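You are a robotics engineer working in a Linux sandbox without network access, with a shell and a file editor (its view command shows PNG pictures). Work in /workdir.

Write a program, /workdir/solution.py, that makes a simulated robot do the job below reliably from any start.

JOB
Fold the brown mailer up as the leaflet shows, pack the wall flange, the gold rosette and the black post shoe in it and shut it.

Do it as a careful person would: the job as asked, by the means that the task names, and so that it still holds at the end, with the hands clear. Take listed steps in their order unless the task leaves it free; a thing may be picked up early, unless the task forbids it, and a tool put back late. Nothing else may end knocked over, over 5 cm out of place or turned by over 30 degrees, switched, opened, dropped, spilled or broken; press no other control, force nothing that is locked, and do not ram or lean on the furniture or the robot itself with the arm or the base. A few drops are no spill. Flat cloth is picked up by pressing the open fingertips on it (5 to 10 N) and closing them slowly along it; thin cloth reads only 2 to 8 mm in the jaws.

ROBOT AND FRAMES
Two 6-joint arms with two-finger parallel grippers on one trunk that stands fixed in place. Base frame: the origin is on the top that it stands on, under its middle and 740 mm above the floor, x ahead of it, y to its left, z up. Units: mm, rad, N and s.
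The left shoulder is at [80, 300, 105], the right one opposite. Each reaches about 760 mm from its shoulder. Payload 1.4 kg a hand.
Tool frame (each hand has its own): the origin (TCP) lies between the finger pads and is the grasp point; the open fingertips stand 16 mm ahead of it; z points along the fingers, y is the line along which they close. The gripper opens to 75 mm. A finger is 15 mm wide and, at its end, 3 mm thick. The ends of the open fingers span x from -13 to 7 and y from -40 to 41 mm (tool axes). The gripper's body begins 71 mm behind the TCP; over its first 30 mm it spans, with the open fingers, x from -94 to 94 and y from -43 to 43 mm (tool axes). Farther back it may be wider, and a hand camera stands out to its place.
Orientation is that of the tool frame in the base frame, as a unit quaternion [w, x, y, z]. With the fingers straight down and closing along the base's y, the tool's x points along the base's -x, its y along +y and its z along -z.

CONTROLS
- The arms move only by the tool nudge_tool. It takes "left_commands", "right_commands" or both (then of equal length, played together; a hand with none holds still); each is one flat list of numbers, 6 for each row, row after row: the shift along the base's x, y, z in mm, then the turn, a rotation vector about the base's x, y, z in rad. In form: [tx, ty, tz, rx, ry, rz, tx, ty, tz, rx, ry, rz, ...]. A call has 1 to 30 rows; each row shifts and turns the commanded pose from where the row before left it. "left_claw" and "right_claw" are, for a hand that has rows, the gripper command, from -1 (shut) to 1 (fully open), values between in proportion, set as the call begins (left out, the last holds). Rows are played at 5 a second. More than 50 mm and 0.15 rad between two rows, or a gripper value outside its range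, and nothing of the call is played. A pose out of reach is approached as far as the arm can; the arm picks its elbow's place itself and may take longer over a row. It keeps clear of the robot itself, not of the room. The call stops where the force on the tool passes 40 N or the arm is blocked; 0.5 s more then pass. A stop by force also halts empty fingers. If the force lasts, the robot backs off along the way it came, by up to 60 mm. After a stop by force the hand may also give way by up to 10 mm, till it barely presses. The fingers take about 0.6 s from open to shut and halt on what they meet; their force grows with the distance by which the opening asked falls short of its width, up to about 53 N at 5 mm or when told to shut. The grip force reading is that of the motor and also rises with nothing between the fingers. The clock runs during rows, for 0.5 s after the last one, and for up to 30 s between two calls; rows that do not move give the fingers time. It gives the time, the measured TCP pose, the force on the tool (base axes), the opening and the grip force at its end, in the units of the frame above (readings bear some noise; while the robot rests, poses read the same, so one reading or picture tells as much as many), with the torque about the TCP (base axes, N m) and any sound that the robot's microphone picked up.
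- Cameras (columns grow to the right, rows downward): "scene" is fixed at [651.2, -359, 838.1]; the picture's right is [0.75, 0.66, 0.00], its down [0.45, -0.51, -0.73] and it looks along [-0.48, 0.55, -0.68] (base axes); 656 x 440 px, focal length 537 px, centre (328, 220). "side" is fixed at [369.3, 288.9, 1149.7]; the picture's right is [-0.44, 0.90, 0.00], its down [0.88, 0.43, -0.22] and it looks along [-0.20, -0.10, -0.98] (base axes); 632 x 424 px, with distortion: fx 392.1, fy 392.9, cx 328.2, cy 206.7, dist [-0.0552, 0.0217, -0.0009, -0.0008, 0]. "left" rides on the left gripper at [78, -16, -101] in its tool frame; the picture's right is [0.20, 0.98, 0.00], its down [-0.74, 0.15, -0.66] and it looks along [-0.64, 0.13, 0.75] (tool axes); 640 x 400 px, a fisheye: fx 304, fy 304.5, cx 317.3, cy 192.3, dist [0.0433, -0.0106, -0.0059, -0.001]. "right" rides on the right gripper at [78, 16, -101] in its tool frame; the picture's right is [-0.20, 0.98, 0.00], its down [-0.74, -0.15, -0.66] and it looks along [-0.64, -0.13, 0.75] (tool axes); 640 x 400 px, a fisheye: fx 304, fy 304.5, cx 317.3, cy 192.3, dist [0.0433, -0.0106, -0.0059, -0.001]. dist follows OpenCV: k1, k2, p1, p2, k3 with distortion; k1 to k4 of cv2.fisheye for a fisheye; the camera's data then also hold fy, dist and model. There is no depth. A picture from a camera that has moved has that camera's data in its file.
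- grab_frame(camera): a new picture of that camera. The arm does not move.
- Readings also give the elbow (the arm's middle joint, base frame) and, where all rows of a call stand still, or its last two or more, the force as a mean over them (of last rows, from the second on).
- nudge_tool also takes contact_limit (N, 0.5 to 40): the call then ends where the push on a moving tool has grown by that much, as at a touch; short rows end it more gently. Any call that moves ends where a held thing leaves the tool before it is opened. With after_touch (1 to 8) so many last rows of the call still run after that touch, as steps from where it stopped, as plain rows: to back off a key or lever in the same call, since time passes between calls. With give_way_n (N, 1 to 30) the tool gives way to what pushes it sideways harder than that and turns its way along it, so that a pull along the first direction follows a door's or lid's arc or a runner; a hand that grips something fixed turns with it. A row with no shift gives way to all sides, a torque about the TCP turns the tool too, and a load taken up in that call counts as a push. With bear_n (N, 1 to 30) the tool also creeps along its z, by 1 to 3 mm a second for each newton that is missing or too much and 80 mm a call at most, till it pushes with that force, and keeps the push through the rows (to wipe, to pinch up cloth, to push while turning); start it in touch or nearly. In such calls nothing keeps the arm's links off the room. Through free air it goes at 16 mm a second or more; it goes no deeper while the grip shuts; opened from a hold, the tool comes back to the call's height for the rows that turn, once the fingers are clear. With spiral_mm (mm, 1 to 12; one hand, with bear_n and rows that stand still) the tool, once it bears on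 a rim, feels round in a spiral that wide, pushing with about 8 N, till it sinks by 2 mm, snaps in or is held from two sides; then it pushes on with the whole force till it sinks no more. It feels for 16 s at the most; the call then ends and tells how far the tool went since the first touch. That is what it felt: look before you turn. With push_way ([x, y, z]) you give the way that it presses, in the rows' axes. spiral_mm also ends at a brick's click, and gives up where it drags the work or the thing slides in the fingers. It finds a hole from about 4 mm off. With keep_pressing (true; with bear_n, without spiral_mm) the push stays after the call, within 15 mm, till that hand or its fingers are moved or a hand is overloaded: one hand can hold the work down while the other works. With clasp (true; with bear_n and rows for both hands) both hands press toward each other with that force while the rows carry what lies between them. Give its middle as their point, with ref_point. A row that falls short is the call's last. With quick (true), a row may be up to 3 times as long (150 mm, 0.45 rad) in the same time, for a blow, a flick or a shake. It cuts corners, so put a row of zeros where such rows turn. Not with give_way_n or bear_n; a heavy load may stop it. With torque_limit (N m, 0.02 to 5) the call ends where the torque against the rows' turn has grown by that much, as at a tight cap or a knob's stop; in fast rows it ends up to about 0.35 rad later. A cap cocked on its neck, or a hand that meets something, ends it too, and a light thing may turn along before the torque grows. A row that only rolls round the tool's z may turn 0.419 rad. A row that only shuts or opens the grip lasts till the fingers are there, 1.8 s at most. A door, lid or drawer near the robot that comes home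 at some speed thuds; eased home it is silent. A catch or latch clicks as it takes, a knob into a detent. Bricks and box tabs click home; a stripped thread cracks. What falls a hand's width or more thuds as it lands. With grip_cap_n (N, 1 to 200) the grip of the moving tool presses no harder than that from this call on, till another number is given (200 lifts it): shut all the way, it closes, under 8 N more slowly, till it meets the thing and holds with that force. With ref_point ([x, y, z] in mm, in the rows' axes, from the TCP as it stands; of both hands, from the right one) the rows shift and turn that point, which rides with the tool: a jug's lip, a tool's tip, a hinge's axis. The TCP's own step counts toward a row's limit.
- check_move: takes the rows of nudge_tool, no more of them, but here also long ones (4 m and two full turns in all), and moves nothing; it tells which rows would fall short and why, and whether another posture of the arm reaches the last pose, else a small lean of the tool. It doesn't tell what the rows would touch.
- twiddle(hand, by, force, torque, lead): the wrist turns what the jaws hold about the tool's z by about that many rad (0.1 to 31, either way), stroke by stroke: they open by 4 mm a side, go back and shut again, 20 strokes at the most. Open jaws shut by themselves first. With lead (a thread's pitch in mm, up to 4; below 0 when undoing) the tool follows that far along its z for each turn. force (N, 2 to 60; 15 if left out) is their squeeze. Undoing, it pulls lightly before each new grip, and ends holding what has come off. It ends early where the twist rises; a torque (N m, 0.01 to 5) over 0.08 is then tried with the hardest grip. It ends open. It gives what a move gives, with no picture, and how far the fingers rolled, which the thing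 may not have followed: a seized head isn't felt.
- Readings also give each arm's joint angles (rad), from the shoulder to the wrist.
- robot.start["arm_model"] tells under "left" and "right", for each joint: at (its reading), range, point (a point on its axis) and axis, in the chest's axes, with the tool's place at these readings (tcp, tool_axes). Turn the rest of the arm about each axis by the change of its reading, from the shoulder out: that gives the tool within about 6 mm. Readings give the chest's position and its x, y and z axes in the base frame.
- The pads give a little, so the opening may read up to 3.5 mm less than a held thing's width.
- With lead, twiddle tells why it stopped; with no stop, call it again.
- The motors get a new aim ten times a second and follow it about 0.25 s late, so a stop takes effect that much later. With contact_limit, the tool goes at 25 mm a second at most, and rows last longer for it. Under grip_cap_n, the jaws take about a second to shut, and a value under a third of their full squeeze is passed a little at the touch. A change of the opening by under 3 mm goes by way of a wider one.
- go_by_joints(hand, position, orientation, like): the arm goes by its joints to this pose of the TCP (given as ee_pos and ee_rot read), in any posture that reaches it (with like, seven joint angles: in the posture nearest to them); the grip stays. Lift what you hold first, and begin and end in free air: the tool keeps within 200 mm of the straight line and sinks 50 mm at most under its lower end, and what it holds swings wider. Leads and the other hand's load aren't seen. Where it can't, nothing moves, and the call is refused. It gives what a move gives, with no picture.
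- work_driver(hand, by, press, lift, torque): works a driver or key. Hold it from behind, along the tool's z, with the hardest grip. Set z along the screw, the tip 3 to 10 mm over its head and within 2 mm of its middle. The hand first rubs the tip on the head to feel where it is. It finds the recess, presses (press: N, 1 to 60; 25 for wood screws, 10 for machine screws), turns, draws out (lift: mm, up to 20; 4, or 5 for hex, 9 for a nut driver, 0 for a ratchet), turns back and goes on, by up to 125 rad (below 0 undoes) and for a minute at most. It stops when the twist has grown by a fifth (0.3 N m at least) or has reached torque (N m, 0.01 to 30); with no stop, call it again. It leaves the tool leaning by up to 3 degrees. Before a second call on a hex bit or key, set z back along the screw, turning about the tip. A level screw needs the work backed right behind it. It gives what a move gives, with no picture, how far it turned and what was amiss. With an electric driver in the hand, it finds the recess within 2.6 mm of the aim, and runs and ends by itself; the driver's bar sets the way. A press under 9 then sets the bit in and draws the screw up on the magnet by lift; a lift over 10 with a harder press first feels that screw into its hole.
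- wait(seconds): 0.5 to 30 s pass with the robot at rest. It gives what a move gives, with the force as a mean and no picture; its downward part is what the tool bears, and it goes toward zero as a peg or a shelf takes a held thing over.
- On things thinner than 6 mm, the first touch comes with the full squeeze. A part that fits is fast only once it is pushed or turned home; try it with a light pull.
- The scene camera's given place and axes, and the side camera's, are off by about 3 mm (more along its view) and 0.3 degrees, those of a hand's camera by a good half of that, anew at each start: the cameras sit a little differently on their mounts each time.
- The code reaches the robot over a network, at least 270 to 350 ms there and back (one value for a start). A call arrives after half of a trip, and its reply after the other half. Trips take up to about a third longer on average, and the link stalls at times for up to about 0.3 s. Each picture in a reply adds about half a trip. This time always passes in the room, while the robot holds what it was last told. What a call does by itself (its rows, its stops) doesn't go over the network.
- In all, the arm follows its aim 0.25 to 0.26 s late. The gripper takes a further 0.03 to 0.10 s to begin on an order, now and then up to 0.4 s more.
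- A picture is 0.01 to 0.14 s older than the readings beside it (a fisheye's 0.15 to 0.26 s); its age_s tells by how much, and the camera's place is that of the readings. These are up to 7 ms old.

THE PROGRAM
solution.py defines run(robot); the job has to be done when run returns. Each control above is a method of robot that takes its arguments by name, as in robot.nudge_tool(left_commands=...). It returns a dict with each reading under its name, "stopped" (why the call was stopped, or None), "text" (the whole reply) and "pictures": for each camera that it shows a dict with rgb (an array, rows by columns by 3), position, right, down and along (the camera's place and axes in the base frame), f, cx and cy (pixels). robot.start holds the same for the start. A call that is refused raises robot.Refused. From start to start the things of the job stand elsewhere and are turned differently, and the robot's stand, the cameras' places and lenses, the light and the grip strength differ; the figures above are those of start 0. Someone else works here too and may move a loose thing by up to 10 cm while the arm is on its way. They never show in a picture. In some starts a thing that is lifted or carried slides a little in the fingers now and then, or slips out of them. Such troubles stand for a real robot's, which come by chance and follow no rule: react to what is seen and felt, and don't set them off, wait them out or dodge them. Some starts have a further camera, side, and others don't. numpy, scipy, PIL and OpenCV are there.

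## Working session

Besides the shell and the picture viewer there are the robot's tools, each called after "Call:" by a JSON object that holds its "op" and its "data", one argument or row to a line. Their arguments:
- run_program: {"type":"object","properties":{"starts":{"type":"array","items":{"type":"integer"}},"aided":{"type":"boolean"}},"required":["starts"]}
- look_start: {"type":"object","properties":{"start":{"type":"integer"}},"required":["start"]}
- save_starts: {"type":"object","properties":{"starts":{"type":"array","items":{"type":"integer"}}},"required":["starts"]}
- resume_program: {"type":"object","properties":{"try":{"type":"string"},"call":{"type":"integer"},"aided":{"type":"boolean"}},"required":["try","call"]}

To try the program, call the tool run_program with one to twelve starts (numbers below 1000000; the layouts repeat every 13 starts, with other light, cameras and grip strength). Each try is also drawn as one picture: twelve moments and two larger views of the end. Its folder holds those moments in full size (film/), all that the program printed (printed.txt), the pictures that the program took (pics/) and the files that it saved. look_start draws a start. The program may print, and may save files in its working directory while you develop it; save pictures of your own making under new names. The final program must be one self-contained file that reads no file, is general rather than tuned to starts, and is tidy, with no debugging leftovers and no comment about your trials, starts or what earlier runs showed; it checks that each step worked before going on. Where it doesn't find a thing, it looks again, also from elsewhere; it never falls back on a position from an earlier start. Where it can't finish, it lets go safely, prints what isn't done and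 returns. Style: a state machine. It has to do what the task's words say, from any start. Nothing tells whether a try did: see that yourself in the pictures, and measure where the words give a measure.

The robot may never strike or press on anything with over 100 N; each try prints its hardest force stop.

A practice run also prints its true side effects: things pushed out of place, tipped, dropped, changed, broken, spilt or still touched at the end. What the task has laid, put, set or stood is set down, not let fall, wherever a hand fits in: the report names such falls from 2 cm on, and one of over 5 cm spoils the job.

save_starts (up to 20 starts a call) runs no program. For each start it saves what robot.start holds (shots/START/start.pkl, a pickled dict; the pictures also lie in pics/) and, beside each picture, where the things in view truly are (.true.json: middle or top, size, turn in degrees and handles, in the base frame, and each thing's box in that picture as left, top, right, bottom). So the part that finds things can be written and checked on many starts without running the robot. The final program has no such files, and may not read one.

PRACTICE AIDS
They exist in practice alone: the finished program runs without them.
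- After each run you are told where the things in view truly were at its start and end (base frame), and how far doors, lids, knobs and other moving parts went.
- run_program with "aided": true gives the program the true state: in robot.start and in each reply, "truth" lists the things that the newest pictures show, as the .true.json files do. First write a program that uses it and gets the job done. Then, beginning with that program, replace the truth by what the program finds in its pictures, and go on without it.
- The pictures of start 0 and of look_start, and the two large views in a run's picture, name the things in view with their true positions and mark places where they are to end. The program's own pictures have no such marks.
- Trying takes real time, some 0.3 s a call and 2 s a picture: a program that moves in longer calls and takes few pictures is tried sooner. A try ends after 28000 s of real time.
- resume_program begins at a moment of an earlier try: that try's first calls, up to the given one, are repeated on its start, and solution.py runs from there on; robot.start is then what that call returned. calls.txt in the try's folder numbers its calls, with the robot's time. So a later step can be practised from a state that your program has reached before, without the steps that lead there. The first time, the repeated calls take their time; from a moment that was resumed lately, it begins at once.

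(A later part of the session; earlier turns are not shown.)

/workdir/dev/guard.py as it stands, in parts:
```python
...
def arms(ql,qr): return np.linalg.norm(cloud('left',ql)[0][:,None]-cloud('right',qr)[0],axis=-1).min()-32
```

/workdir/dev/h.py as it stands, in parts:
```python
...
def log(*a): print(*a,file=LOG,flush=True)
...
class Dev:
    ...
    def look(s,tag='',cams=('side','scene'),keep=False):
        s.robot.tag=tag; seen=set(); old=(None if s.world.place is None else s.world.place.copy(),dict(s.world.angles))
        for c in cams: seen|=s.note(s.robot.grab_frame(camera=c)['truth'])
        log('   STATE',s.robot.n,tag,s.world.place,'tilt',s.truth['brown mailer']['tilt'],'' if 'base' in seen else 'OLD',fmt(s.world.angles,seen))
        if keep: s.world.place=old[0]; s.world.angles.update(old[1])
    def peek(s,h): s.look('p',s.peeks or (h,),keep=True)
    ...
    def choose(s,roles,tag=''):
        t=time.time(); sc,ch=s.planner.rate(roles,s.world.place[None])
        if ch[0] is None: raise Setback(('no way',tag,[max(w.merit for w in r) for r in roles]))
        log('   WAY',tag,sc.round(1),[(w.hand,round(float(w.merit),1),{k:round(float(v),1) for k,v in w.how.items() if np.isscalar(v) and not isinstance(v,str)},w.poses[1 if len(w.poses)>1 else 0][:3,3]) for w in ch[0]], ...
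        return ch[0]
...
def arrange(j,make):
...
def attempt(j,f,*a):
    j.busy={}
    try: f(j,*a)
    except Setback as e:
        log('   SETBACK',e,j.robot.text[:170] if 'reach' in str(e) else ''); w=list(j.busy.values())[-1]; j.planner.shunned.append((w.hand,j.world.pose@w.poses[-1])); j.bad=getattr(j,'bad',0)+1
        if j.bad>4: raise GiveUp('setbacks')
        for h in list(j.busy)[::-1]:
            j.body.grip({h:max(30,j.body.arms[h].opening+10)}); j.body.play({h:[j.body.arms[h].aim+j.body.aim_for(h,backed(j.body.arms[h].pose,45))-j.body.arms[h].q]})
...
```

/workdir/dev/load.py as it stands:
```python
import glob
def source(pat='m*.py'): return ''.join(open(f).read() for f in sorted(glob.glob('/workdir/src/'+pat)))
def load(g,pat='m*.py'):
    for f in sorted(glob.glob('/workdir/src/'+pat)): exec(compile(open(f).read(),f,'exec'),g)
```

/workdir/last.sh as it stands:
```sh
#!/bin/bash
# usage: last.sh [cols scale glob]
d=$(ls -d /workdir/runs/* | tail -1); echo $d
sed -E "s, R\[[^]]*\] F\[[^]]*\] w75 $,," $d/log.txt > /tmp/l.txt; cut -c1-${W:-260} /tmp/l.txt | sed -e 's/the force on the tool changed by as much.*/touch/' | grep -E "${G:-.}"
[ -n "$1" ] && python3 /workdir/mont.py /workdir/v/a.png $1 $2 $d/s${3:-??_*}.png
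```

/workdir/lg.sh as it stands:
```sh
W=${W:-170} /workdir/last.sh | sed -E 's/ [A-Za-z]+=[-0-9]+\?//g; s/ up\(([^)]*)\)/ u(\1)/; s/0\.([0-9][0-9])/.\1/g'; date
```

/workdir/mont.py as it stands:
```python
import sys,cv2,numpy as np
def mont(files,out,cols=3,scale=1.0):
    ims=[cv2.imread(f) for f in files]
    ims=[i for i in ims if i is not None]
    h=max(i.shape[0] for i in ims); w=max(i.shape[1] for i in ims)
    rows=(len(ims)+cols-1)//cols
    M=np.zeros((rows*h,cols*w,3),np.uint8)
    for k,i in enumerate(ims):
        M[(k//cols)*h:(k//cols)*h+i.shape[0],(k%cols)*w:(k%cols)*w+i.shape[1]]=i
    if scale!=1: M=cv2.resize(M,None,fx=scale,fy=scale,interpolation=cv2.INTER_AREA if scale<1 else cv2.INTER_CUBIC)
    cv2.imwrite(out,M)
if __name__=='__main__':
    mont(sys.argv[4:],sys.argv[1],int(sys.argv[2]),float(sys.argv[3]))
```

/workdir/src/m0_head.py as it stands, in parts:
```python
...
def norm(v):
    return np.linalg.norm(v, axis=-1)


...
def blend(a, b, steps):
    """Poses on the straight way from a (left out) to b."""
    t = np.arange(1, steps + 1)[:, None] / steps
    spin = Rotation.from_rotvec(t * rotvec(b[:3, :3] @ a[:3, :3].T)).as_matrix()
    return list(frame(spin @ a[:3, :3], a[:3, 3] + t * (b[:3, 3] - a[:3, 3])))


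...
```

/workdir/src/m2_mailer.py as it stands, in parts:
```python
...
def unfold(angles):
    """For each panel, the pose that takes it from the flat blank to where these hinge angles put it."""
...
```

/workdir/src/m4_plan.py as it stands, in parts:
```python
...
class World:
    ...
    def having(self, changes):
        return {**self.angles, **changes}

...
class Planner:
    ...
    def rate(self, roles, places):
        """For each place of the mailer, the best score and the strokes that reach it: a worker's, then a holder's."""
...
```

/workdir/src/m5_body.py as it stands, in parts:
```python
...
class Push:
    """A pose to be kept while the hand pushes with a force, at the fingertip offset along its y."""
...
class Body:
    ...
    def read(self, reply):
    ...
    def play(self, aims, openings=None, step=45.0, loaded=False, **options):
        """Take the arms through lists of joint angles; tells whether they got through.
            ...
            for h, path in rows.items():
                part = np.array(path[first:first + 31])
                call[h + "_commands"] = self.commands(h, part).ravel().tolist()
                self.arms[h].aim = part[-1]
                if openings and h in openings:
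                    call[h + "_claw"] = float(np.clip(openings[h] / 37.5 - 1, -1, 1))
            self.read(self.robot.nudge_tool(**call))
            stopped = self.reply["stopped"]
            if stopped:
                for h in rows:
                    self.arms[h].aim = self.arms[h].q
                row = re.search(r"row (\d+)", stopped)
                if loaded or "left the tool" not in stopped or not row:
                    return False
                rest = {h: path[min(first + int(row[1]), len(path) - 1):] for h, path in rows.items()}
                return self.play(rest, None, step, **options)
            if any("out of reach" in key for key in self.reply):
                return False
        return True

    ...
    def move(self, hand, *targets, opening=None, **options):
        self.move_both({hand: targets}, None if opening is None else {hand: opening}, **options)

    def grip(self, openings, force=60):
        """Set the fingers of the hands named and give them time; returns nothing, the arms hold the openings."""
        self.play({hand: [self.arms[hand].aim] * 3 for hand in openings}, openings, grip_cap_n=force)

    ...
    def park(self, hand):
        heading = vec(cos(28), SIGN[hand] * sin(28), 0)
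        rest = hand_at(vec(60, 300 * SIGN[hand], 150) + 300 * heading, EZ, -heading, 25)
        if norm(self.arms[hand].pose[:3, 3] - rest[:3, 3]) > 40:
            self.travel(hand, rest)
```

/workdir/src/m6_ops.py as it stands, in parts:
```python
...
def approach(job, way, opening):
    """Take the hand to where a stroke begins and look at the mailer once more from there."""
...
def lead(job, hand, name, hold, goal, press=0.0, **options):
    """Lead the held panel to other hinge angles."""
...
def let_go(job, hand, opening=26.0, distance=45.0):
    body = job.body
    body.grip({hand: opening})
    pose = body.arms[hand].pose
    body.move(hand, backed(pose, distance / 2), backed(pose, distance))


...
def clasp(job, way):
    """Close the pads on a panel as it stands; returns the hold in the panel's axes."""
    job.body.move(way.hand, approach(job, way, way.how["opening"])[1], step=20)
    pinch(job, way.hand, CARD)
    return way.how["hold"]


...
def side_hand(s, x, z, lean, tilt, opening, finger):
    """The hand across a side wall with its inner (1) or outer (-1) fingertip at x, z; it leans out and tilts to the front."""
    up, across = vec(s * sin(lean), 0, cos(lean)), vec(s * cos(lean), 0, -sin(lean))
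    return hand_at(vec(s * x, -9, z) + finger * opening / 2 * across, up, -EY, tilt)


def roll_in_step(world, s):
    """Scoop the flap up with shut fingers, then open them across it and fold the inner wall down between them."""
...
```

```bash
cd /workdir; G='STATE|WAY|MOVE|SETB|STOP|leg|SOUND' ./lg.sh
```

```text
/workdir/runs/050_start12
   STATE 3 a [109.  17. -82.] tilt 0  front=87 back=47 RFe=-13 RBe=90 LBe=81
   leg left front 8 [109.  17. -82.] [222.   0. -90.]
   STATE 6 c [109.  17. -82.] tilt 0  front=87 back=47 RFe=-13 RBe=90 LFe=-13
   STATE 15 moved [222.  -3. -90.] tilt 0  front=87 back=45 RFe=-13 RBe=89 LFe=-13 LBe=81
   WAY fold in a front ear 13.1 left m11 LFe last=80 [-128.  -66.   41.] | right m25  [185.   0.   3.]
   STATE 18 c [222.  -3. -90.] tilt 0  front=87 back=45 RFe=-13 RBe=89 LBe=81
   STATE 23 c [222.  -3. -90.] tilt 0  front=87 RFe=-13 RBe=89 LFe=-13 LBe=81
   STATE 35 f [222.  -3. -90.] tilt 0  front=87 RFe=-13 RBe=89 LFe=44 LBe=81
   WAY fold in a front ear 21.7 left m17 LFe last=151 [-119.  -35.   42.] | right m25  [215.   0.   3.]
   STATE 38 c [222.  -3. -90.] tilt 0  front=87 back=45 RFe=-13 RBe=89
   STATE 43 c [222.  -3. -90.] tilt 0  front=87 RFe=-13 RBe=89 LFe=44 LBe=81
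   STATE 57 f [221.  -3. -90.] tilt 0  front=86 back=45 RFe=-13 RBe=89 LFe=88 LBe=81
   WAY prise up the inner 19.5 right m17 Ri roll=40 [212.   0.   3.]
   STATE 60 c [221.  -3. -90.] tilt 0  front=86 back=45 RFe=-13 RBe=89
   STATE 71 f [223.   7. -88.] tilt 0  front=86 back=45 RFe=-13 RBe=90 Ri=19 LFe=87 LBe=81
   WAY fold in a front ear 8.0 right m11 RFe last=80 [128. -66.  40.] | left m25  [-185.    0.    3.]
   STATE 74 c [223.   7. -88.] tilt 0  front=86 back=45 LFe=87 LBe=81
   STATE 79 c [223.   7. -88.] tilt 0  front=86 RFe=-13 RBe=89 Ri=19 LFe=87 LBe=81
   STATE 91 f [223.   7. -88.] tilt 0  front=87 RFe=44 RBe=89 Ri=19 LFe=87 LBe=81
   WAY fold in a front ear 21.6 right m17 RFe last=151 [119. -35.  42.] | left m25  [-215.    0.    3.]
   STATE 94 c [223.   7. -88.] tilt 0  front=87 back=45 Ri=19 LFe=87 LBe=81
   STATE 99 c [223.   7. -88.] tilt 0  front=87 RFe=44 RBe=89 Ri=19 LFe=87 LBe=81
   STATE 113 f [223.   7. -88.] tilt 0  front=87 RFe=88 RBe=89 Ri=19 LFe=87 LBe=81
   WAY prise up the inner 18.8 left m16 Li roll=34 [-212.    0.    3.]
   STATE 116 c [223.   7. -88.] tilt 0  front=87 back=45 Ri=19 LFe=87 LBe=81
   STATE 127 f [223.   5. -87.] tilt 0  front=87 back=44 RFe=88 LFe=87 LBe=89 Li=14
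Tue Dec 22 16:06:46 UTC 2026
```

```bash
cd /workdir; cat > solution.py <<'E'
import sys; sys.path.insert(0,'/workdir/dev')
from h import *
@guarded
def run(j):
    j.look('a',('side','scene','left','right')); j.peeks=('side',)
    w=j.world
    w.angles.update({('inner',1):19,('inner',-1):14})
    for s in (1,-1):
        t=time.time(); sc,ch=j.planner.rate(roll_in_step(w,s).roles,w.place[None]); log(s,sc,time.time()-t)
    st,ch=arrange(j,folding_steps)
    attempt(j,st.run,*ch); j.look('f',[x.hand for x in ch]+['side','scene'])
E
```

```text
(no output)
```

Call:
{"op": "resume_program", "data": {
  "try": "050_start12",
  "call": 400,
  "aided": true
}}

```text
start 12: the program ran to its end; ended at 943 s after 43 calls; force stops 0; side effects: fittings box right inner is still touched; picture: runs/051_start12/film.png
truly, at the start (base frame, mm): brown mailer middle [132.0, -75.0, 2.0], turned -97.0 degrees; wall flange middle [171.0, -455.0, 24.0], turned -122.0 degrees; brown mailer inside top [136.0, -76.0, 3.0], turned -97.0 degrees; gold rosette middle [243.0, -500.0, 24.0], turned -122.0 degrees; black post shoe middle [315.0, -545.0, 23.0], turned -122.0 degrees; order board middle [243.0, -500.0, 8.0], turned -122.0 degrees; brown mailer left lid wing middle [326.0, 16.0, 2.0], turned to 0.0 degrees (shut 90.0, open 0.0); brown mailer left inner wall middle [157.0, 134.0, 2.0], turned to 0.0 degrees (shut 90.0, open 0.0); brown mailer left back ear middle [236.0, 33.0, 2.0], turned to 0.0 degrees (shut 90.0, open 0.0); brown mailer left wall top middle [152.0, 96.0, 2.0], turned to 0.0 degrees (shut 90.0, open 0.0); brown mailer left outer wall middle [148.0, 58.0, 2.0], turned to -0.0 degrees (shut 90.0, open 0.0); brown mailer right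 inner wall middle [108.0, -285.0, 2.0], turned to 0.0 degrees (shut 90.0, open 0.0); brown mailer right wall top middle [112.0, -247.0, 2.0], turned to 0.0 degrees (shut 90.0, open 0.0); brown mailer lid middle [314.0, -97.0, 2.0], turned to -0.0 degrees (shut 90.0, open 0.0); brown mailer tuck flap middle [400.0, -107.0, 2.0], turned to -0.0 degrees (shut 90.0, open 0.0); leaflet middle [540.0, -106.0, 133.0], turned -89.0 degrees
truly, at the end (base frame, mm): brown mailer middle [223.0, 3.0, 2.0], turned -86.0 degrees; wall flange middle [171.0, -455.0, 24.0], turned -122.0 degrees; brown mailer inside top [227.0, 3.0, 3.0], turned -86.0 degrees; gold rosette middle [243.0, -500.0, 24.0], turned -122.0 degrees; black post shoe middle [315.0, -545.0, 23.0], turned -122.0 degrees; brown mailer left front ear middle [183.0, 96.0, 37.0], turned to 87.4 degrees (shut 90.0, open 0.0); brown mailer right inner wall middle [230.0, -92.0, 79.0], turned to 73.5 degrees (shut 90.0, open 0.0); brown mailer right wall top middle [232.0, -127.0, 68.0], turned to 31.8 degrees (shut 90.0, open 0.0); brown mailer right front ear middle [197.0, -95.0, 37.0], turned to 87.7 degrees (shut 90.0, open 0.0); brown mailer right outer wall middle [231.0, -111.0, 33.0], turned to 63.2 degrees (shut 90.0, open 0.0); brown mailer left outer wall middle [213.0, 137.0, 2.0], turned to 0.3 degrees (shut 90.0, open 0.0); brown mailer left back ear middle [279.0, 104.0, 43.0], turned to 85.8 degrees (shut 90.0, open 0.0); brown mailer left wall top middle [210.0, 175.0, 2.0], turned to -0.8 degrees (shut 90.0, open 0.0); brown mailer front wall middle [165.0, -1.0, 37.0], turned to 87.1 degrees (shut 90.0, open 0.0); brown mailer right back ear middle [293.0, -88.0, 43.0], turned to 88.4 degrees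 (shut 90.0, open 0.0); brown mailer left inner wall middle [207.0, 213.0, 10.0], turned to 14.3 degrees (shut 90.0, open 0.0)
truly, parts that move: brown mailer left lid wing turns from 90 (shut) to 0 (open) degrees: 0 at the start, 0 to 0.6 on the way, 0.4 at the end; brown mailer left inner wall turns from 90 (shut) to 0 (open) degrees: 0 at the start, 0 to 34 on the way, 14.3 at the end; brown mailer left back ear turns from 90 (shut) to 0 (open) degrees: 0 at the start, 0 to 88.9 on the way, 85.8 at the end; brown mailer left wall top turns from 90 (shut) to 0 (open) degrees: 0 at the start, -0.9 to 3 on the way, -0.8 at the end; brown mailer left outer wall turns from 90 (shut) to 0 (open) degrees: -0 at the start, -0.2 to 1.5 on the way, 0.3 at the end; brown mailer right inner wall turns from 90 (shut) to 0 (open) degrees: 0 at the start, 0 to 121.8 on the way, 73.5 at the end; brown mailer right wall top turns from 90 (shut) to 0 (open) degrees: 0 at the start, -0.7 to 57.9 on the way, 31.8 at the end; brown mailer lid turns from 90 (shut) to 0 (open) degrees: -0 at the start, -0.5 to -0 on the way, -0.4 at the end
```

```bash
cd /workdir; ./lg.sh
```

```text
/workdir/runs/051_start12
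   STATE 4 a [223.   5. -87.] tilt 0  front=87 back=44 RFe=88 LFe=87 LBe=89 Li=14
1 [8.9] 2.785325288772583
-1 [0.] 3.1428098678588867
   WAY roll in a side wall 8.9 right m23 s=1 low=45 high=35 early=0 tilt=30 [252.  -9.   6.] | left m7 LBe lean=52 swing=90 up=35 [-95.  53.  45.] 12s
5 L (-105,51,100.4)(-81,51,100.7) u(-.01,-.06,1.00) F(2,1,2) w23.3 g0 
   STATE 6 c [223.   5. -87.] tilt 0  front=87 back=44 LFe=87 LBe=89 Li=14
8 L (-104,54,50.3)(-81,54,50.6) u(-.01,-.06,1.00) F(0,-0,0) w23.3 g0 
9 L (-95,53,48.3)(-93,53,48.4) u(-.01,-.05,1.00) F(-0,-0,0) w2.1 g24 
10 L (-95,53,48.3)(-93,53,48.4) u(-.01,-.05,1.00) F(0,-1,0) w2.1 g23 
11 L (-97,53,48.3)(-90,53,48.4) u(-.01,-.05,1.00) F(1,0,-0) w7.0 g0 
12 L (-95,53,48.3)(-93,53,48.4) u(-.01,-.05,1.00) F(-0,-1,-1) w2.0 g57 
13 L (-95,22,41.6)(-93,22,41.6) u(-.04,-.71,.70) F(-2,3,14) w2.0 g57 
   STATE 14 p [227.   2. -85.] tilt 2  front=87 back=81 RBe=89 LFe=88 LBe=86 Lo=1 Li=14
15 R (270,-7,50.1)(270,-7,50.1) u(.70,-.02,.71) F(-1,-0,1) w0.0 g44 
   STATE 16 c [227.   1. -85.] tilt 2  front=87 back=81 Ri=19 LFe=88 LBe=86 Lo=1 Li=14
18 R (253,-8,6.9)(253,-8,6.9) u(.71,-.01,.71) F(1,0,-0) w0.0 g44 
19 R (233,-9,5.7)(233,-9,5.7) u(.71,-.00,.71) F(1,2,0) w0.0 g44 
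20 R (223,-9,37.9)(223,-9,37.9) u(.70,-.01,.71) F(-1,-2,-2) w0.0 g44 
21 R (201,-7,76.4)(201,-7,76.4) u(.61,-.27,.75) F(2,1,-0) w0.0 g44 
22 R (165,-6,98.7)(165,-6,98.7) u(.48,-.51,.71) F(1,1,2) w0.0 g43 
   STATE 23 p [226.   1. -86.] tilt 2  back=80 RFe=88 Ro=35 Rt=12 Ri=42 LFe=88 LBe=87 Lo=2
24 R (117,-7,112.0)(172,-7,72.7) u(.50,-.51,.70) F(2,0,1) w68.2 g0 
25 R (79,-5,106.6)(134,-4,66.2) u(.51,-.52,.68) F(1,-0,3) w68.3 g0 
26 R (49,-3,80.7)(101,-3,51.2) u(.42,-.53,.74) F(3,-0,1) w60.3 g0 
   STATE 27 p [226.   1. -86.] tilt 2  front=87 RFe=90 RBe=90 Ro=90 Rt=46 Ri=49 LFe=88 LBe=86 Lo=2
28 R (54,-2,46.2)(99,-2,37.2) u(.17,-.53,.83) F(2,-0,1) w46.1 g0 
   STATE 29 p [227.   2. -85.] tilt 2  front=87 RFe=90 RBe=91 Ro=90 Rt=53 Ri=82 LFe=87 LBe=86 Lo=1
30 R (79,-2,34.9)(99,-2,34.5) u(.02,-.53,.85) F(2,-1,1) w20.0 g1 
   STATE 31 p [227.   2. -85.] tilt 2  front=87 RFe=90 RBe=90 Ro=90 Rt=51 Ri=115 LFe=87 LBe=86 Lo=1
32 R (89,-3,33.6)(98,-3,33.6) u(-.00,-.53,.85) F(-0,0,0) w8.4 g27 
   STATE 33 p [227.   2. -85.] tilt 2  front=87 RFe=90 RBe=90 Ro=90 Rt=58 Ri=122 LFe=87 LBe=86 Lo=1
34 R (70,-3,33.9)(111,-3,33.4) u(.01,-.52,.85) F(1,0,1) w40.3 g0 
35 R (71,-36,89.9)(111,-36,89.7) u(.00,-.52,.85) F(1,1,-1) w40.3 g0 
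   STATE 36 p [226.   1. -86.] tilt 2  back=80 RFe=88 RBe=88 Ro=69 Rt=32 Ri=73 LFe=88 LBe=86 Lo=1
37 L (-98,24,42.0)(-96,24,42.0) u(-.07,-.71,.70) F(2,-1,1) w2.0 g57 
38 L (-109,25,41.9)(-85,23,42.3) u(-.07,-.71,.70) F(0,-0,-0) w24.4 g0 
39 L (-112,-7,71.3)(-88,-9,71.9) u(-.07,-.71,.70) F(1,-1,-2) w24.4 g0 
   STATE 43 f [223.   3. -86.] tilt 0  front=87 RFe=88 RBe=88 Ro=63 Rt=32 Ri=74 LFe=87 LBe=86 Li=14
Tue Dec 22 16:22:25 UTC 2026
```

```bash
cd /workdir; cat > solution.py <<'E'
import sys; sys.path.insert(0,'/workdir/dev')
from h import *
def roll(job, way, holder):
    body, world, hand, s = job.body, job.world, way.hand, way.how["s"]
    name=holder.how['name']; hold=clasp(job, holder)
    lead(job, holder.hand, name, hold, {"back": 86}, press=8)
    poses = approach(job, way, 0)
    for i, (before, pose, opening) in enumerate(zip(poses, poses[1:-1], way.how["openings"][1:])):
        body.move(hand, *blend(before, pose, 4), opening=opening, step=20)
        if i==6:
            job.peek(holder.hand)
            body.move(holder.hand, *[Push(world.pose@unfold(world.having({'back':93}))[name]@hold,-f*EZ) for f in (10,14,14)])
        if i>=6: job.peek(holder.hand)
    body.grip({hand: 0}, 10); job.peek(holder.hand)
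    body.grip({hand: 0}, 30); job.peek(holder.hand)
    body.move(hand, *[Push(poses[-2],-f*EZ) for f in (8,16,24,24)]); job.peek(holder.hand)
    body.move(hand,poses[-2])
    body.grip({hand:25}); job.peek(holder.hand)
    let_go(job, hand, 40, 70)
    job.peek(holder.hand)
    body.move(holder.hand, body.arms[holder.hand].pose)
    let_go(job, holder.hand, holder.how["opening"])
@guarded
def run(j):
    j.look('a',('side','left')); j.peeks=('side',)
    w=j.world
    w.angles.update({('inner',1):19,('inner',-1):14,('back ear',1):89})
    ch=j.choose(roll_in_step(w,1).roles)
    j.body.park(ch[0].hand)
    attempt(j,roll,*ch); j.look('f',['side','scene'])
E
```

```text
(no output)
```

Call:
{"op": "resume_program", "data": {
  "try": "050_start12",
  "call": 400,
  "aided": true
}}

```text
start 12: the program ran to its end; ended at 944 s after 52 calls; force stops 0; side effects: none; picture: runs/052_start12/film.png
truly, at the start (base frame, mm): brown mailer middle [132.0, -75.0, 2.0], turned -97.0 degrees; wall flange middle [171.0, -455.0, 24.0], turned -122.0 degrees; brown mailer inside top [136.0, -76.0, 3.0], turned -97.0 degrees; gold rosette middle [243.0, -500.0, 24.0], turned -122.0 degrees; black post shoe middle [315.0, -545.0, 23.0], turned -122.0 degrees; order board middle [243.0, -500.0, 8.0], turned -122.0 degrees; brown mailer left lid wing middle [326.0, 16.0, 2.0], turned to 0.0 degrees (shut 90.0, open 0.0); brown mailer left inner wall middle [157.0, 134.0, 2.0], turned to 0.0 degrees (shut 90.0, open 0.0); brown mailer left back ear middle [236.0, 33.0, 2.0], turned to 0.0 degrees (shut 90.0, open 0.0); brown mailer left wall top middle [152.0, 96.0, 2.0], turned to 0.0 degrees (shut 90.0, open 0.0); brown mailer left outer wall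 middle [148.0, 58.0, 2.0], turned to -0.0 degrees (shut 90.0, open 0.0); brown mailer right inner wall middle [108.0, -285.0, 2.0], turned to 0.0 degrees (shut 90.0, open 0.0); brown mailer right wall top middle [112.0, -247.0, 2.0], turned to 0.0 degrees (shut 90.0, open 0.0); brown mailer lid middle [314.0, -97.0, 2.0], turned to -0.0 degrees (shut 90.0, open 0.0); brown mailer tuck flap middle [400.0, -107.0, 2.0], turned to -0.0 degrees (shut 90.0, open 0.0); leaflet middle [540.0, -106.0, 133.0], turned -89.0 degrees
truly, at the end (base frame, mm): brown mailer middle [247.0, -10.0, 18.0], turned -90.0 degrees; wall flange middle [171.0, -455.0, 24.0], turned -122.0 degrees; brown mailer inside top [251.0, -10.0, 18.0], turned -90.0 degrees; gold rosette middle [243.0, -500.0, 24.0], turned -122.0 degrees; black post shoe middle [315.0, -545.0, 23.0], turned -122.0 degrees; brown mailer left front ear middle [225.0, 86.0, 61.0], turned to 87.1 degrees (shut 90.0, open 0.0); brown mailer right front ear middle [225.0, -106.0, 61.0], turned to 87.7 degrees (shut 90.0, open 0.0); brown mailer front wall middle [201.0, -10.0, 68.0], turned to 86.4 degrees (shut 90.0, open 0.0); brown mailer right inner wall middle [269.0, -122.0, 91.0], turned to 72.1 degrees (shut 90.0, open 0.0); brown mailer left back ear middle [318.0, 85.0, 41.0], turned to 88.6 degrees (shut 90.0, open 0.0); brown mailer left outer wall middle [247.0, 124.0, 18.0], turned to -0.0 degrees (shut 90.0, open 0.0); brown mailer right wall top middle [264.0, -154.0, 74.0], turned to 32.3 degrees (shut 90.0, open 0.0); brown mailer right outer wall middle [255.0, -131.0, 44.0], turned to 51.3 degrees (shut 90.0, open 0.0); brown mailer left wall top middle [247.0, 163.0, 18.0], turned to -0.9 degrees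 (shut 90.0, open 0.0); brown mailer left inner wall middle [250.0, 200.0, 26.0], turned to 14.3 degrees (shut 90.0, open 0.0); brown mailer back wall middle [332.0, -10.0, 20.0], turned to 46.6 degrees (shut 90.0, open 0.0)
truly, parts that move: brown mailer left lid wing turns from 90 (shut) to 0 (open) degrees: 0 at the start, 0 to 0.5 on the way, 0.4 at the end; brown mailer left inner wall turns from 90 (shut) to 0 (open) degrees: 0 at the start, 0 to 14.3 on the way, 14.3 at the end; brown mailer left back ear turns from 90 (shut) to 0 (open) degrees: 0 at the start, 0 to 91.2 on the way, 88.6 at the end; brown mailer left wall top turns from 90 (shut) to 0 (open) degrees: 0 at the start, -0.9 to 0 on the way, -0.9 at the end; brown mailer left outer wall turns from 90 (shut) to 0 (open) degrees: -0 at the start, -0 to 2 on the way, -0 at the end; brown mailer right inner wall turns from 90 (shut) to 0 (open) degrees: 0 at the start, 0 to 123.4 on the way, 72.1 at the end; brown mailer right wall top turns from 90 (shut) to 0 (open) degrees: 0 at the start, -0.6 to 61.8 on the way, 32.3 at the end; brown mailer lid turns from 90 (shut) to 0 (open) degrees: -0 at the start, -0.5 to -0 on the way, -0.5 at the end
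```

```bash
cd /workdir; ./lg.sh
```

```text
/workdir/runs/052_start12
   STATE 2 a [223.   5. -87.] tilt 0  front=87 back=44 RFe=88 LFe=87 LBe=89 Li=14
   WAY  [8.9] [('right', 23.3, {'s': 1.0, 'low': 45.0, 'high': 35.0, 'early': 0.0, 'tilt': 30.0}, array([252.,  -9.,   6.])), ('left', 7.1, {'opening': 24.0, 'lean': 52.0
3 L (-105,51,100.4)(-81,51,100.7) u(-.01,-.06,1.00) F(1,1,1) w23.4 g0 
   STATE 4 c [223.   5. -87.] tilt 0  front=87 back=44 LFe=87 LBe=89 Li=14
6 L (-105,54,50.4)(-82,54,50.7) u(-.01,-.06,1.00) F(0,1,1) w23.4 g0 
7 L (-95,53,48.2)(-93,53,48.3) u(-.01,-.06,1.00) F(-0,0,-0) w2.4 g24 
8 L (-95,53,48.2)(-93,53,48.3) u(-.01,-.06,1.00) F(-1,0,0) w2.4 g23 
9 L (-97,53,48.2)(-90,53,48.3) u(-.01,-.06,1.00) F(1,-1,0) w7.1 g0 
10 L (-95,53,48.3)(-93,53,48.3) u(-.01,-.06,1.00) F(0,-1,-0) w1.8 g57 
11 L (-95,22,39.1)(-92,22,39.1) u(-.04,-.68,.73) F(-1,2,14) w2.2 g57 
12 R (270,-7,50.0)(271,-7,49.8) u(.70,-.02,.71) F(-0,-1,0) w0.3 g44 
   STATE 13 c [227.   2. -86.] tilt 1  front=87 back=82 Ri=19 LFe=88 LBe=86 Li=14
15 R (253,-8,7.0)(253,-8,6.8) u(.70,-.01,.71) F(1,-1,1) w0.3 g44 
16 R (233,-9,5.8)(234,-9,5.6) u(.70,-.01,.71) F(-1,-1,-1) w0.3 g43 
17 R (223,-9,38.2)(223,-9,38.0) u(.70,-.00,.71) F(1,1,-1) w0.3 g43 
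18 R (201,-6,77.0)(202,-6,76.8) u(.61,-.27,.75) F(2,3,-1) w0.3 g44 
19 R (164,-6,99.3)(164,-6,99.2) u(.48,-.51,.71) F(2,1,1) w0.3 g43 
20 R (117,-7,112.2)(173,-6,73.2) u(.49,-.52,.70) F(1,0,0) w68.1 g0 
21 R (79,-6,106.0)(134,-5,65.8) u(.51,-.52,.69) F(2,0,1) w68.1 g0 
   STATE 22 p [226.   2. -86.] tilt 1  RFe=90 RBe=90 Ro=90 Rt=10 Ri=35 LFe=87 LBe=86 Lo=1
23 L (-97,23,36.2)(-95,23,36.2) u(-.06,-.77,.64) F(-2,4,20) w2.1 g57 
   STATE 24 p [226.   1. -86.] tilt 0  RFe=90 RBe=90 Ro=90 Rt=9 Ri=35 LFe=87 LBe=86
25 R (49,-4,78.7)(102,-4,49.7) u(.41,-.52,.75) F(2,-1,2) w60.3 g0 
   STATE 26 p [226.   1. -86.] tilt 0  front=89 RFe=90 RBe=92 Ro=90 Rt=44 Ri=50 LFe=87 LBe=86
27 R (58,-4,44.2)(103,-4,36.0) u(.15,-.52,.84) F(-0,1,-0) w45.9 g0 
   STATE 28 p [226.   1. -86.] tilt 0  front=89 RFe=89 RBe=89 Ro=88 Rt=62 Ri=75 LFe=87 LBe=86
29 R (78,0,38.7)(101,0,37.6) u(.04,-.54,.84) F(2,-1,-0) w23.3 g2 {'stopped': 'stopped in row 4 (right hand): the held thing left the tool; the commanded pose is now t
30 R (82,-4,35.7)(101,-4,35.3) u(.01,-.52,.85) F(1,1,2) w19.3 g6 
   STATE 31 p [227.   0. -86.] tilt 0  front=89 RFe=90 RBe=89 Ro=90 Rt=53 Ri=108 LFe=86 LBe=86
32 R (82,-4,35.1)(101,-5,34.9) u(.00,-.52,.85) F(2,1,1) w18.6 g6 
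   STATE 33 p [227.   0. -86.] tilt 0  front=89 RFe=90 RBe=89 Ro=90 Rt=54 Ri=113 LFe=86 LBe=86
34 R (90,-5,34.5)(100,-5,34.5) u(-.01,-.52,.85) F(1,2,4) w9.2 g26 
   STATE 35 p [226.   1. -86.] tilt 0  front=89 RFe=90 RBe=90 Ro=90 Rt=56 Ri=123 LFe=86 LBe=86
36 R (97,-9,27.8)(105,-9,28.1) u(-.03,-.50,.87) F(1,0,23) w8.3 g36 
   STATE 37 p [226.   1. -86.] tilt 0  front=89 RFe=90 RBe=90 Ro=90 Rt=57 Ri=122 LFe=85 LBe=86
38 R (92,-5,33.8)(100,-5,33.8) u(-.01,-.52,.86) F(2,-0,4) w8.3 g36 
39 R (79,-5,32.5)(104,-5,32.3) u(.00,-.51,.86) F(0,1,0) w25.3 g0 
   STATE 40 p [227.   0. -86.] tilt 0  front=88 RFe=90 RBe=90 Ro=90 Rt=47 Ri=115 LFe=84 LBe=85
41 R (71,-5,32.4)(111,-6,32.0) u(.00,-.51,.86) F(-0,-0,2) w40.4 g1 
42 R (73,-44,88.1)(114,-44,88.0) u(.00,-.50,.87) F(1,0,-1) w40.5 g0 
   STATE 43 p [222.   1. -88.] tilt 1  back=80 RFe=88 RBe=88 Ro=63 Rt=33 Ri=74 LFe=87 LBe=88
44 L (-78,50,76.1)(-76,50,76.2) u(-.08,-.86,.51) F(-2,1,-2) w2.1 g57 
45 L (-83,52,77.8)(-59,51,79.8) u(-.09,-.86,.50) F(1,0,-1) w24.1 g0 
46 L (-70,57,99.4)(-47,56,103.1) u(-.11,-.89,.44) F(1,1,-0) w24.1 g0 {'left hand out of reach, approached as far as the arm can': 'row 1 (row 1: the arm would meet th
   SETBACK a move was stopped 
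47 R (67,-44,89.7)(117,-44,89.5) u(.00,-.50,.87) F(0,1,-0) w50.4 g0 
48 R (66,-67,127.9)(117,-67,127.5) u(.00,-.50,.87) F(-0,0,-1) w50.4 g0 
49 L (-74,58,99.4)(-41,57,104.8) u(-.12,-.89,.44) F(0,-1,0) w33.8 g0 
50 L (-87,30,131.3)(-54,28,136.8) u(-.14,-.91,.39) F(-1,1,-1) w33.8 g0 
   STATE 52 f [247. -10. -90.] tilt 16  front=86 back=47 RFe=88 Ro=51 Rt=32 Ri=72 LFe=87 LBe=89 Li=14
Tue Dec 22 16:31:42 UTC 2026
```

```bash
cd /workdir; grep -h "held thing" runs/052_start12/log.txt | cut -c90-400; python3 - <<'E'
s=open('src/m5_body.py').read()
old=s[s.index('            if stopped:\n'):s.index('            if any("out of reach"')]
new='''            if stopped:
                row = re.search(r"row (\\d+)", stopped)
                rest = {h: [arm.aim] for h, arm in self.arms.items() if norm(arm.aim - arm.q) > 0.03}
                for arm in self.arms.values():
                    arm.aim = arm.q
                if loaded or "left the tool" not in stopped or not row:
                    return False
                rest.update({h: path[min(first + int(row[1]), len(path) - 1):] for h, path in rows.items()})
                return self.play(rest, None, step, **options)
'''
s=s.replace(old,new)
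open('src/m5_body.py','w').write(s)
E
cat > solution.py <<'E'
import sys; sys.path.insert(0,'/workdir/dev')
from h import *
def roll(job, way, holder):
    body, world, hand, s = job.body, job.world, way.hand, way.how["s"]
    name=holder.how['name']; hold=clasp(job, holder)
    lead(job, holder.hand, name, hold, {"back": 86}, press=8)
    poses = approach(job, way, 0); tilt=way.how['tilt']
    for i, (before, pose, opening) in enumerate(zip(poses, poses[1:8], way.how["openings"][1:])):
        body.move(hand, *blend(before, pose, 4), opening=opening, step=20)
    body.move(holder.hand, *[Push(world.pose@unfold(world.having({'back':93}))[name]@hold,-f*EZ) for f in (10,14,14)])
    job.peek(0)
    before=poses[7]
    for x,z,lean,op,f in ((78,78,25,40,3),(77,55,12,30,6),(82,35,0,20,6),(90,24,0,9,6)):
        pose=world.pose@side_hand(s,x,z,lean,tilt,op,1)
        body.move(hand,*[Push(p,-f*EZ) for p in blend(before,pose,5)],opening=op if op>10 else 0,step=20,grip_cap_n=60 if op>10 else 20); before=pose; job.peek(0)
    body.move(hand, *[Push(pose,-f*EZ) for f in (8,16,24,24)]); job.peek(holder.hand)
    body.move(hand,pose)
    body.grip({hand:25}); job.peek(holder.hand)
    let_go(job, hand, 40, 70)
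    job.peek(holder.hand)
@guarded
def run(j):
    j.look('a',('side','left')); j.peeks=('side',)
    w=j.world
    w.angles.update({('inner',1):19,('inner',-1):14,('back ear',1):89})
    ch=j.choose(roll_in_step(w,1).roles)
    j.body.park(ch[0].hand)
    attempt(j,roll,*ch); j.look('f',['right','scene'])
E
```

```text
 in row 4 (right hand): the held thing left the tool; the commanded pose is now the measured one'}
```

Call:
{"op": "resume_program", "data": {
  "try": "050_start12",
  "call": 400,
  "aided": true
}}

```text
start 12: the program ran to its end; ended at 937 s after 41 calls; force stops 0; side effects: fittings box left front ear is still touched; fittings box left back ear is still touched; fittings box right roll is still touched; fittings box right inner is still touched; picture: runs/053_start12/film.png
truly, at the start (base frame, mm): brown mailer middle [132.0, -75.0, 2.0], turned -97.0 degrees; wall flange middle [171.0, -455.0, 24.0], turned -122.0 degrees; brown mailer inside top [136.0, -76.0, 3.0], turned -97.0 degrees; gold rosette middle [243.0, -500.0, 24.0], turned -122.0 degrees; black post shoe middle [315.0, -545.0, 23.0], turned -122.0 degrees; order board middle [243.0, -500.0, 8.0], turned -122.0 degrees; brown mailer left lid wing middle [326.0, 16.0, 2.0], turned to 0.0 degrees (shut 90.0, open 0.0); brown mailer left inner wall middle [157.0, 134.0, 2.0], turned to 0.0 degrees (shut 90.0, open 0.0); brown mailer left back ear middle [236.0, 33.0, 2.0], turned to 0.0 degrees (shut 90.0, open 0.0); brown mailer left wall top middle [152.0, 96.0, 2.0], turned to 0.0 degrees (shut 90.0, open 0.0); brown mailer left outer wall middle [148.0, 58.0, 2.0], turned to -0.0 degrees (shut 90.0, open 0.0); brown mailer right inner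 wall middle [108.0, -285.0, 2.0], turned to 0.0 degrees (shut 90.0, open 0.0); brown mailer right wall top middle [112.0, -247.0, 2.0], turned to 0.0 degrees (shut 90.0, open 0.0); brown mailer lid middle [314.0, -97.0, 2.0], turned to -0.0 degrees (shut 90.0, open 0.0); brown mailer tuck flap middle [400.0, -107.0, 2.0], turned to -0.0 degrees (shut 90.0, open 0.0); leaflet middle [540.0, -106.0, 133.0], turned -89.0 degrees
truly, at the end (base frame, mm): brown mailer middle [225.0, 1.0, 3.0], turned -86.0 degrees; wall flange middle [171.0, -455.0, 24.0], turned -122.0 degrees; brown mailer inside top [229.0, 1.0, 4.0], turned -86.0 degrees; gold rosette middle [243.0, -500.0, 24.0], turned -122.0 degrees; black post shoe middle [315.0, -545.0, 23.0], turned -122.0 degrees; brown mailer left back ear middle [257.0, 100.0, 40.0], turned to 86.7 degrees (shut 90.0, open 0.0); brown mailer left front ear middle [187.0, 94.0, 36.0], turned to 88.6 degrees (shut 90.0, open 0.0); brown mailer right wall top middle [234.0, -110.0, 77.0], turned to 31.7 degrees (shut 90.0, open 0.0); brown mailer right inner wall middle [231.0, -75.0, 75.0], turned to 77.1 degrees (shut 90.0, open 0.0); brown mailer right front ear middle [201.0, -97.0, 38.0], turned to 88.6 degrees (shut 90.0, open 0.0); brown mailer left outer wall middle [216.0, 134.0, 2.0], turned to 1.0 degrees (shut 90.0, open 0.0); brown mailer right outer wall middle [233.0, -105.0, 39.0], turned to 77.7 degrees (shut 90.0, open 0.0); brown mailer left wall top middle [213.0, 173.0, 2.0], turned to -0.8 degrees (shut 90.0, open 0.0); brown mailer right back ear middle [271.0, -91.0, 42.0], turned to 88.6 degrees (shut 90.0, open 0.0); brown mailer left lid wing middle [299.0, 121.0, 124.0], turned to 0.4 degrees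 (shut 90.0, open 0.0); brown mailer front wall middle [169.0, -3.0, 38.0], turned to 89.5 degrees (shut 90.0, open 0.0)
truly, parts that move: brown mailer left lid wing turns from 90 (shut) to 0 (open) degrees: 0 at the start, 0 to 0.5 on the way, 0.4 at the end; brown mailer left inner wall turns from 90 (shut) to 0 (open) degrees: 0 at the start, 0 to 14.3 on the way, 14.3 at the end; brown mailer left back ear turns from 90 (shut) to 0 (open) degrees: 0 at the start, 0 to 89 on the way, 86.7 at the end; brown mailer left wall top turns from 90 (shut) to 0 (open) degrees: 0 at the start, -0.9 to 0 on the way, -0.8 at the end; brown mailer left outer wall turns from 90 (shut) to 0 (open) degrees: -0 at the start, -0 to 1 on the way, 1 at the end; brown mailer right inner wall turns from 90 (shut) to 0 (open) degrees: 0 at the start, 0 to 123.2 on the way, 77.1 at the end; brown mailer right wall top turns from 90 (shut) to 0 (open) degrees: 0 at the start, -0.6 to 59.3 on the way, 31.7 at the end; brown mailer lid turns from 90 (shut) to 0 (open) degrees: -0 at the start, -0.5 to -0 on the way, -0.5 at the end
```

```bash
cd /workdir; ./lg.sh | tail -32
```

```text
9 L (-97,53,48.9)(-90,53,49.0) u(-.01,-.05,1.00) F(0,1,1) w6.8 g0 
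10 L (-95,53,48.9)(-92,53,49.0) u(-.01,-.05,1.00) F(0,0,2) w2.1 g57 
11 L (-95,22,39.4)(-93,22,39.4) u(-.04,-.68,.73) F(-1,2,14) w2.1 g57 
12 R (270,-7,50.4)(270,-7,50.3) u(.70,-.01,.72) F(2,1,-0) w0.1 g43 
   STATE 13 c [227.   2. -85.] tilt 1  front=87 back=82 Ri=19 LFe=87 LBe=86 Li=14
15 R (253,-9,6.7)(253,-9,6.7) u(.70,-.01,.71) F(0,-1,1) w0.1 g44 
16 R (233,-8,6.7)(233,-8,6.7) u(.71,-.00,.71) F(1,1,-0) w0.1 g43 
17 R (223,-8,38.3)(223,-8,38.3) u(.70,-.01,.72) F(2,2,-1) w0.1 g43 
18 R (201,-6,76.2)(201,-6,76.2) u(.60,-.27,.75) F(3,2,1) w0.1 g44 
19 R (164,-5,100.1)(164,-5,100.1) u(.48,-.52,.71) F(2,1,1) w0.1 g43 
20 R (117,-6,113.5)(172,-6,73.8) u(.50,-.51,.70) F(2,-0,1) w68.3 g0 
21 R (79,-5,106.2)(134,-4,66.1) u(.51,-.52,.68) F(2,-0,1) w68.0 g0 
22 L (-96,24,37.7)(-94,24,37.7) u(-.07,-.77,.63) F(-1,5,20) w2.1 g57 
   STATE 23 p [226.   1. -85.] tilt 0  RFe=90 RBe=90 Ro=90 Rt=8 Ri=35 LFe=88 LBe=86
24 R (80,-5,80.2)(116,-5,63.5) u(.36,-.51,.78) F(3,-1,4) w40.1 g0 
   STATE 25 p [226.   1. -85.] tilt 0  RFe=90 RBe=92 Ro=90 Rt=43 Ri=51 LFe=88 LBe=86
26 R (76,-12,48.3)(105,-12,41.9) u(.19,-.48,.86) F(-0,0,1) w30.1 g1 
   STATE 27 p [226.   1. -85.] tilt 0  front=89 RFe=89 RBe=89 Ro=89 Rt=59 Ri=91 LFe=88 LBe=86
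28 R (81,-12,33.4)(101,-12,33.2) u(.01,-.49,.87) F(2,-1,5) w20.7 g5 
   STATE 29 p [226.   1. -85.] tilt 0  front=89 RFe=90 RBe=89 Ro=90 Rt=53 Ri=112 LFe=88 LBe=86
30 R (90,-12,30.1)(101,-12,30.1) u(.00,-.50,.87) F(2,-3,14) w11.0 g12 
   STATE 31 p [226.   1. -85.] tilt 0  front=89 RFe=90 RBe=90 Ro=90 Rt=55 Ri=123 LFe=88 LBe=86
32 R (95,-16,22.7)(105,-16,22.9) u(-.02,-.47,.88) F(1,-1,25) w9.1 g19 
   STATE 33 p [226.   1. -85.] tilt 0  front=89 RFe=90 RBe=90 Ro=90 Rt=56 Ri=122 LFe=88 LBe=86
34 R (91,-11,27.7)(100,-11,27.7) u(-.00,-.49,.87) F(2,-3,6) w9.1 g18 
35 R (76,-9,28.3)(101,-9,27.5) u(.03,-.50,.87) F(1,-0,4) w25.2 g2 
   STATE 36 p [226.   1. -85.] tilt 0  front=89 RFe=90 RBe=90 Ro=90 Rt=42 Ri=119 LFe=88 LBe=86
37 R (69,-8,27.0)(109,-8,25.9) u(.02,-.50,.86) F(0,-1,1) w40.3 g0 
38 R (72,-41,81.2)(113,-41,80.7) u(.01,-.51,.86) F(1,2,-2) w40.3 g0 
   STATE 39 p [225.   1. -86.] tilt 1  front=90 RFe=89 RBe=89 Ro=78 Rt=32 Ri=77 LFe=89 LBe=87
   STATE 41 f [225.   1. -86.] tilt 1  front=90 RFe=89 RBe=89 Ro=78 Rt=32 Ri=77 LFe=89 LBe=87
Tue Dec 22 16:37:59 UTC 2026
```

```bash
cd /workdir; ls runs/053_start12/*.png; python3 mont.py v/a.png 2 1 runs/053_start12/s033* runs/053_start12/s036* runs/053_start12/s039* runs/053_start12/s040*; python3 - <<'E'
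import pickle
for n in (29,33):
    d=pickle.load(open(f'/workdir/runs/053_start12/p0{n}.pkl','rb'))
    for t in d['truth']:
        if 'right' in t['name'] or 'wall' in t['name']: print(n,{k:v for k,v in t.items() if k not in('box','moves','shut_open')})
E
```

```text
runs/053_start12/film.png
runs/053_start12/s001_side_a.png
runs/053_start12/s002_left_a.png
runs/053_start12/s004_left_c.png
runs/053_start12/s013_right_c.png
runs/053_start12/s023_side_p.png
runs/053_start12/s025_side_p.png
runs/053_start12/s027_side_p.png
runs/053_start12/s029_side_p.png
runs/053_start12/s031_side_p.png
runs/053_start12/s033_side_p.png
runs/053_start12/s036_side_p.png
runs/053_start12/s039_side_p.png
runs/053_start12/s040_right_f.png
runs/053_start12/s041_scene_f.png
29 {'name': 'wall flange', 'centre': [171.0, -455.0, 24.0], 'size': [54.0, 54.0, 17.0], 'yaw': -122.0, 'tilt': 0, 'foot_top_z': [15.0, 32.0]}
29 {'name': 'brown mailer right front ear', 'centre': [202.0, -96.0, 36.0], 'handles': [[221.0, -95.0, 32.0]], 'axis': [-0.01, 0.0, 1.0], 'pivot': [177.0, -98.0, 38.0], 'now': 89.5}
29 {'name': 'brown mailer right inner wall', 'centre': [233.0, -83.0, 43.0], 'handles': [[232.0, -75.0, 17.0]], 'axis': [-1.0, -0.08, 0.0], 'pivot': [234.0, -92.0, 77.0], 'now': 111.6}
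29 {'name': 'brown mailer right outer wall', 'centre': [234.0, -97.0, 37.0], 'axis': [-1.0, -0.08, 0.0], 'pivot': [234.0, -97.0, 2.0], 'now': 89.6}
29 {'name': 'brown mailer right wall top', 'centre': [234.0, -95.0, 75.0], 'axis': [-1.0, -0.08, 0.0], 'pivot': [234.0, -97.0, 73.0], 'now': 53.4}
29 {'name': 'brown mailer right back ear', 'centre': [272.0, -91.0, 40.0], 'handles': [[253.0, -92.0, 40.0]], 'axis': [-0.2, -0.02, -0.98], 'pivot': [297.0, -88.0, 37.0], 'now': 89.4}
29 {'name': 'brown mailer left outer wall', 'centre': [216.0, 135.0, 2.0], 'axis': [1.0, 0.08, 0.0], 'pivot': [218.0, 99.0, 2.0], 'now': 0.7}
29 {'name': 'brown mailer left wall top', 'centre': [213.0, 173.0, 2.0], 'axis': [1.0, 0.08, 0.0], 'pivot': [213.0, 170.0, 2.0], 'now': -0.8}
29 {'name': 'brown mailer front wall', 'centre': [169.0, -3.0, 37.0], 'axis': [-0.08, 1.0, 0.0], 'pivot': [170.0, -3.0, 2.0], 'now': 89.3}
33 {'name': 'wall flange', 'centre': [171.0, -455.0, 24.0], 'size': [54.0, 54.0, 17.0], 'yaw': -122.0, 'tilt': 0, 'foot_top_z': [15.0, 32.0]}
33 {'name': 'brown mailer right front ear', 'centre': [202.0, -96.0, 36.0], 'handles': [[221.0, -94.0, 32.0]], 'axis': [-0.01, 0.0, 1.0], 'pivot': [177.0, -98.0, 38.0], 'now': 90.0}
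33 {'name': 'brown mailer right inner wall', 'centre': [233.0, -90.0, 41.0], 'handles': [[233.0, -90.0, 14.0]], 'axis': [-1.0, -0.08, 0.0], 'pivot': [234.0, -91.0, 76.0], 'now': 122.5}
33 {'name': 'brown mailer right outer wall', 'centre': [234.0, -97.0, 37.0], 'axis': [-1.0, -0.08, 0.0], 'pivot': [234.0, -97.0, 2.0], 'now': 90.4}
33 {'name': 'brown mailer right wall top', 'centre': [234.0, -93.0, 74.0], 'axis': [-1.0, -0.08, 0.0], 'pivot': [234.0, -96.0, 73.0], 'now': 56.0}
33 {'name': 'brown mailer right back ear', 'centre': [272.0, -90.0, 40.0], 'handles': [[253.0, -92.0, 40.0]], 'axis': [-0.2, -0.02, -0.98], 'pivot': [297.0, -88.0, 37.0], 'now': 90.0}
33 {'name': 'brown mailer left outer wall', 'centre': [216.0, 135.0, 2.0], 'axis': [1.0, 0.08, 0.0], 'pivot': [218.0, 99.0, 2.0], 'now': 0.7}
33 {'name': 'brown mailer left wall top', 'centre': [212.0, 173.0, 2.0], 'axis': [1.0, 0.08, 0.0], 'pivot': [213.0, 170.0, 2.0], 'now': -0.8}
33 {'name': 'brown mailer front wall', 'centre': [169.0, -3.0, 37.0], 'axis': [-0.08, 1.0, 0.0], 'pivot': [170.0, -3.0, 2.0], 'now': 89.3}
```

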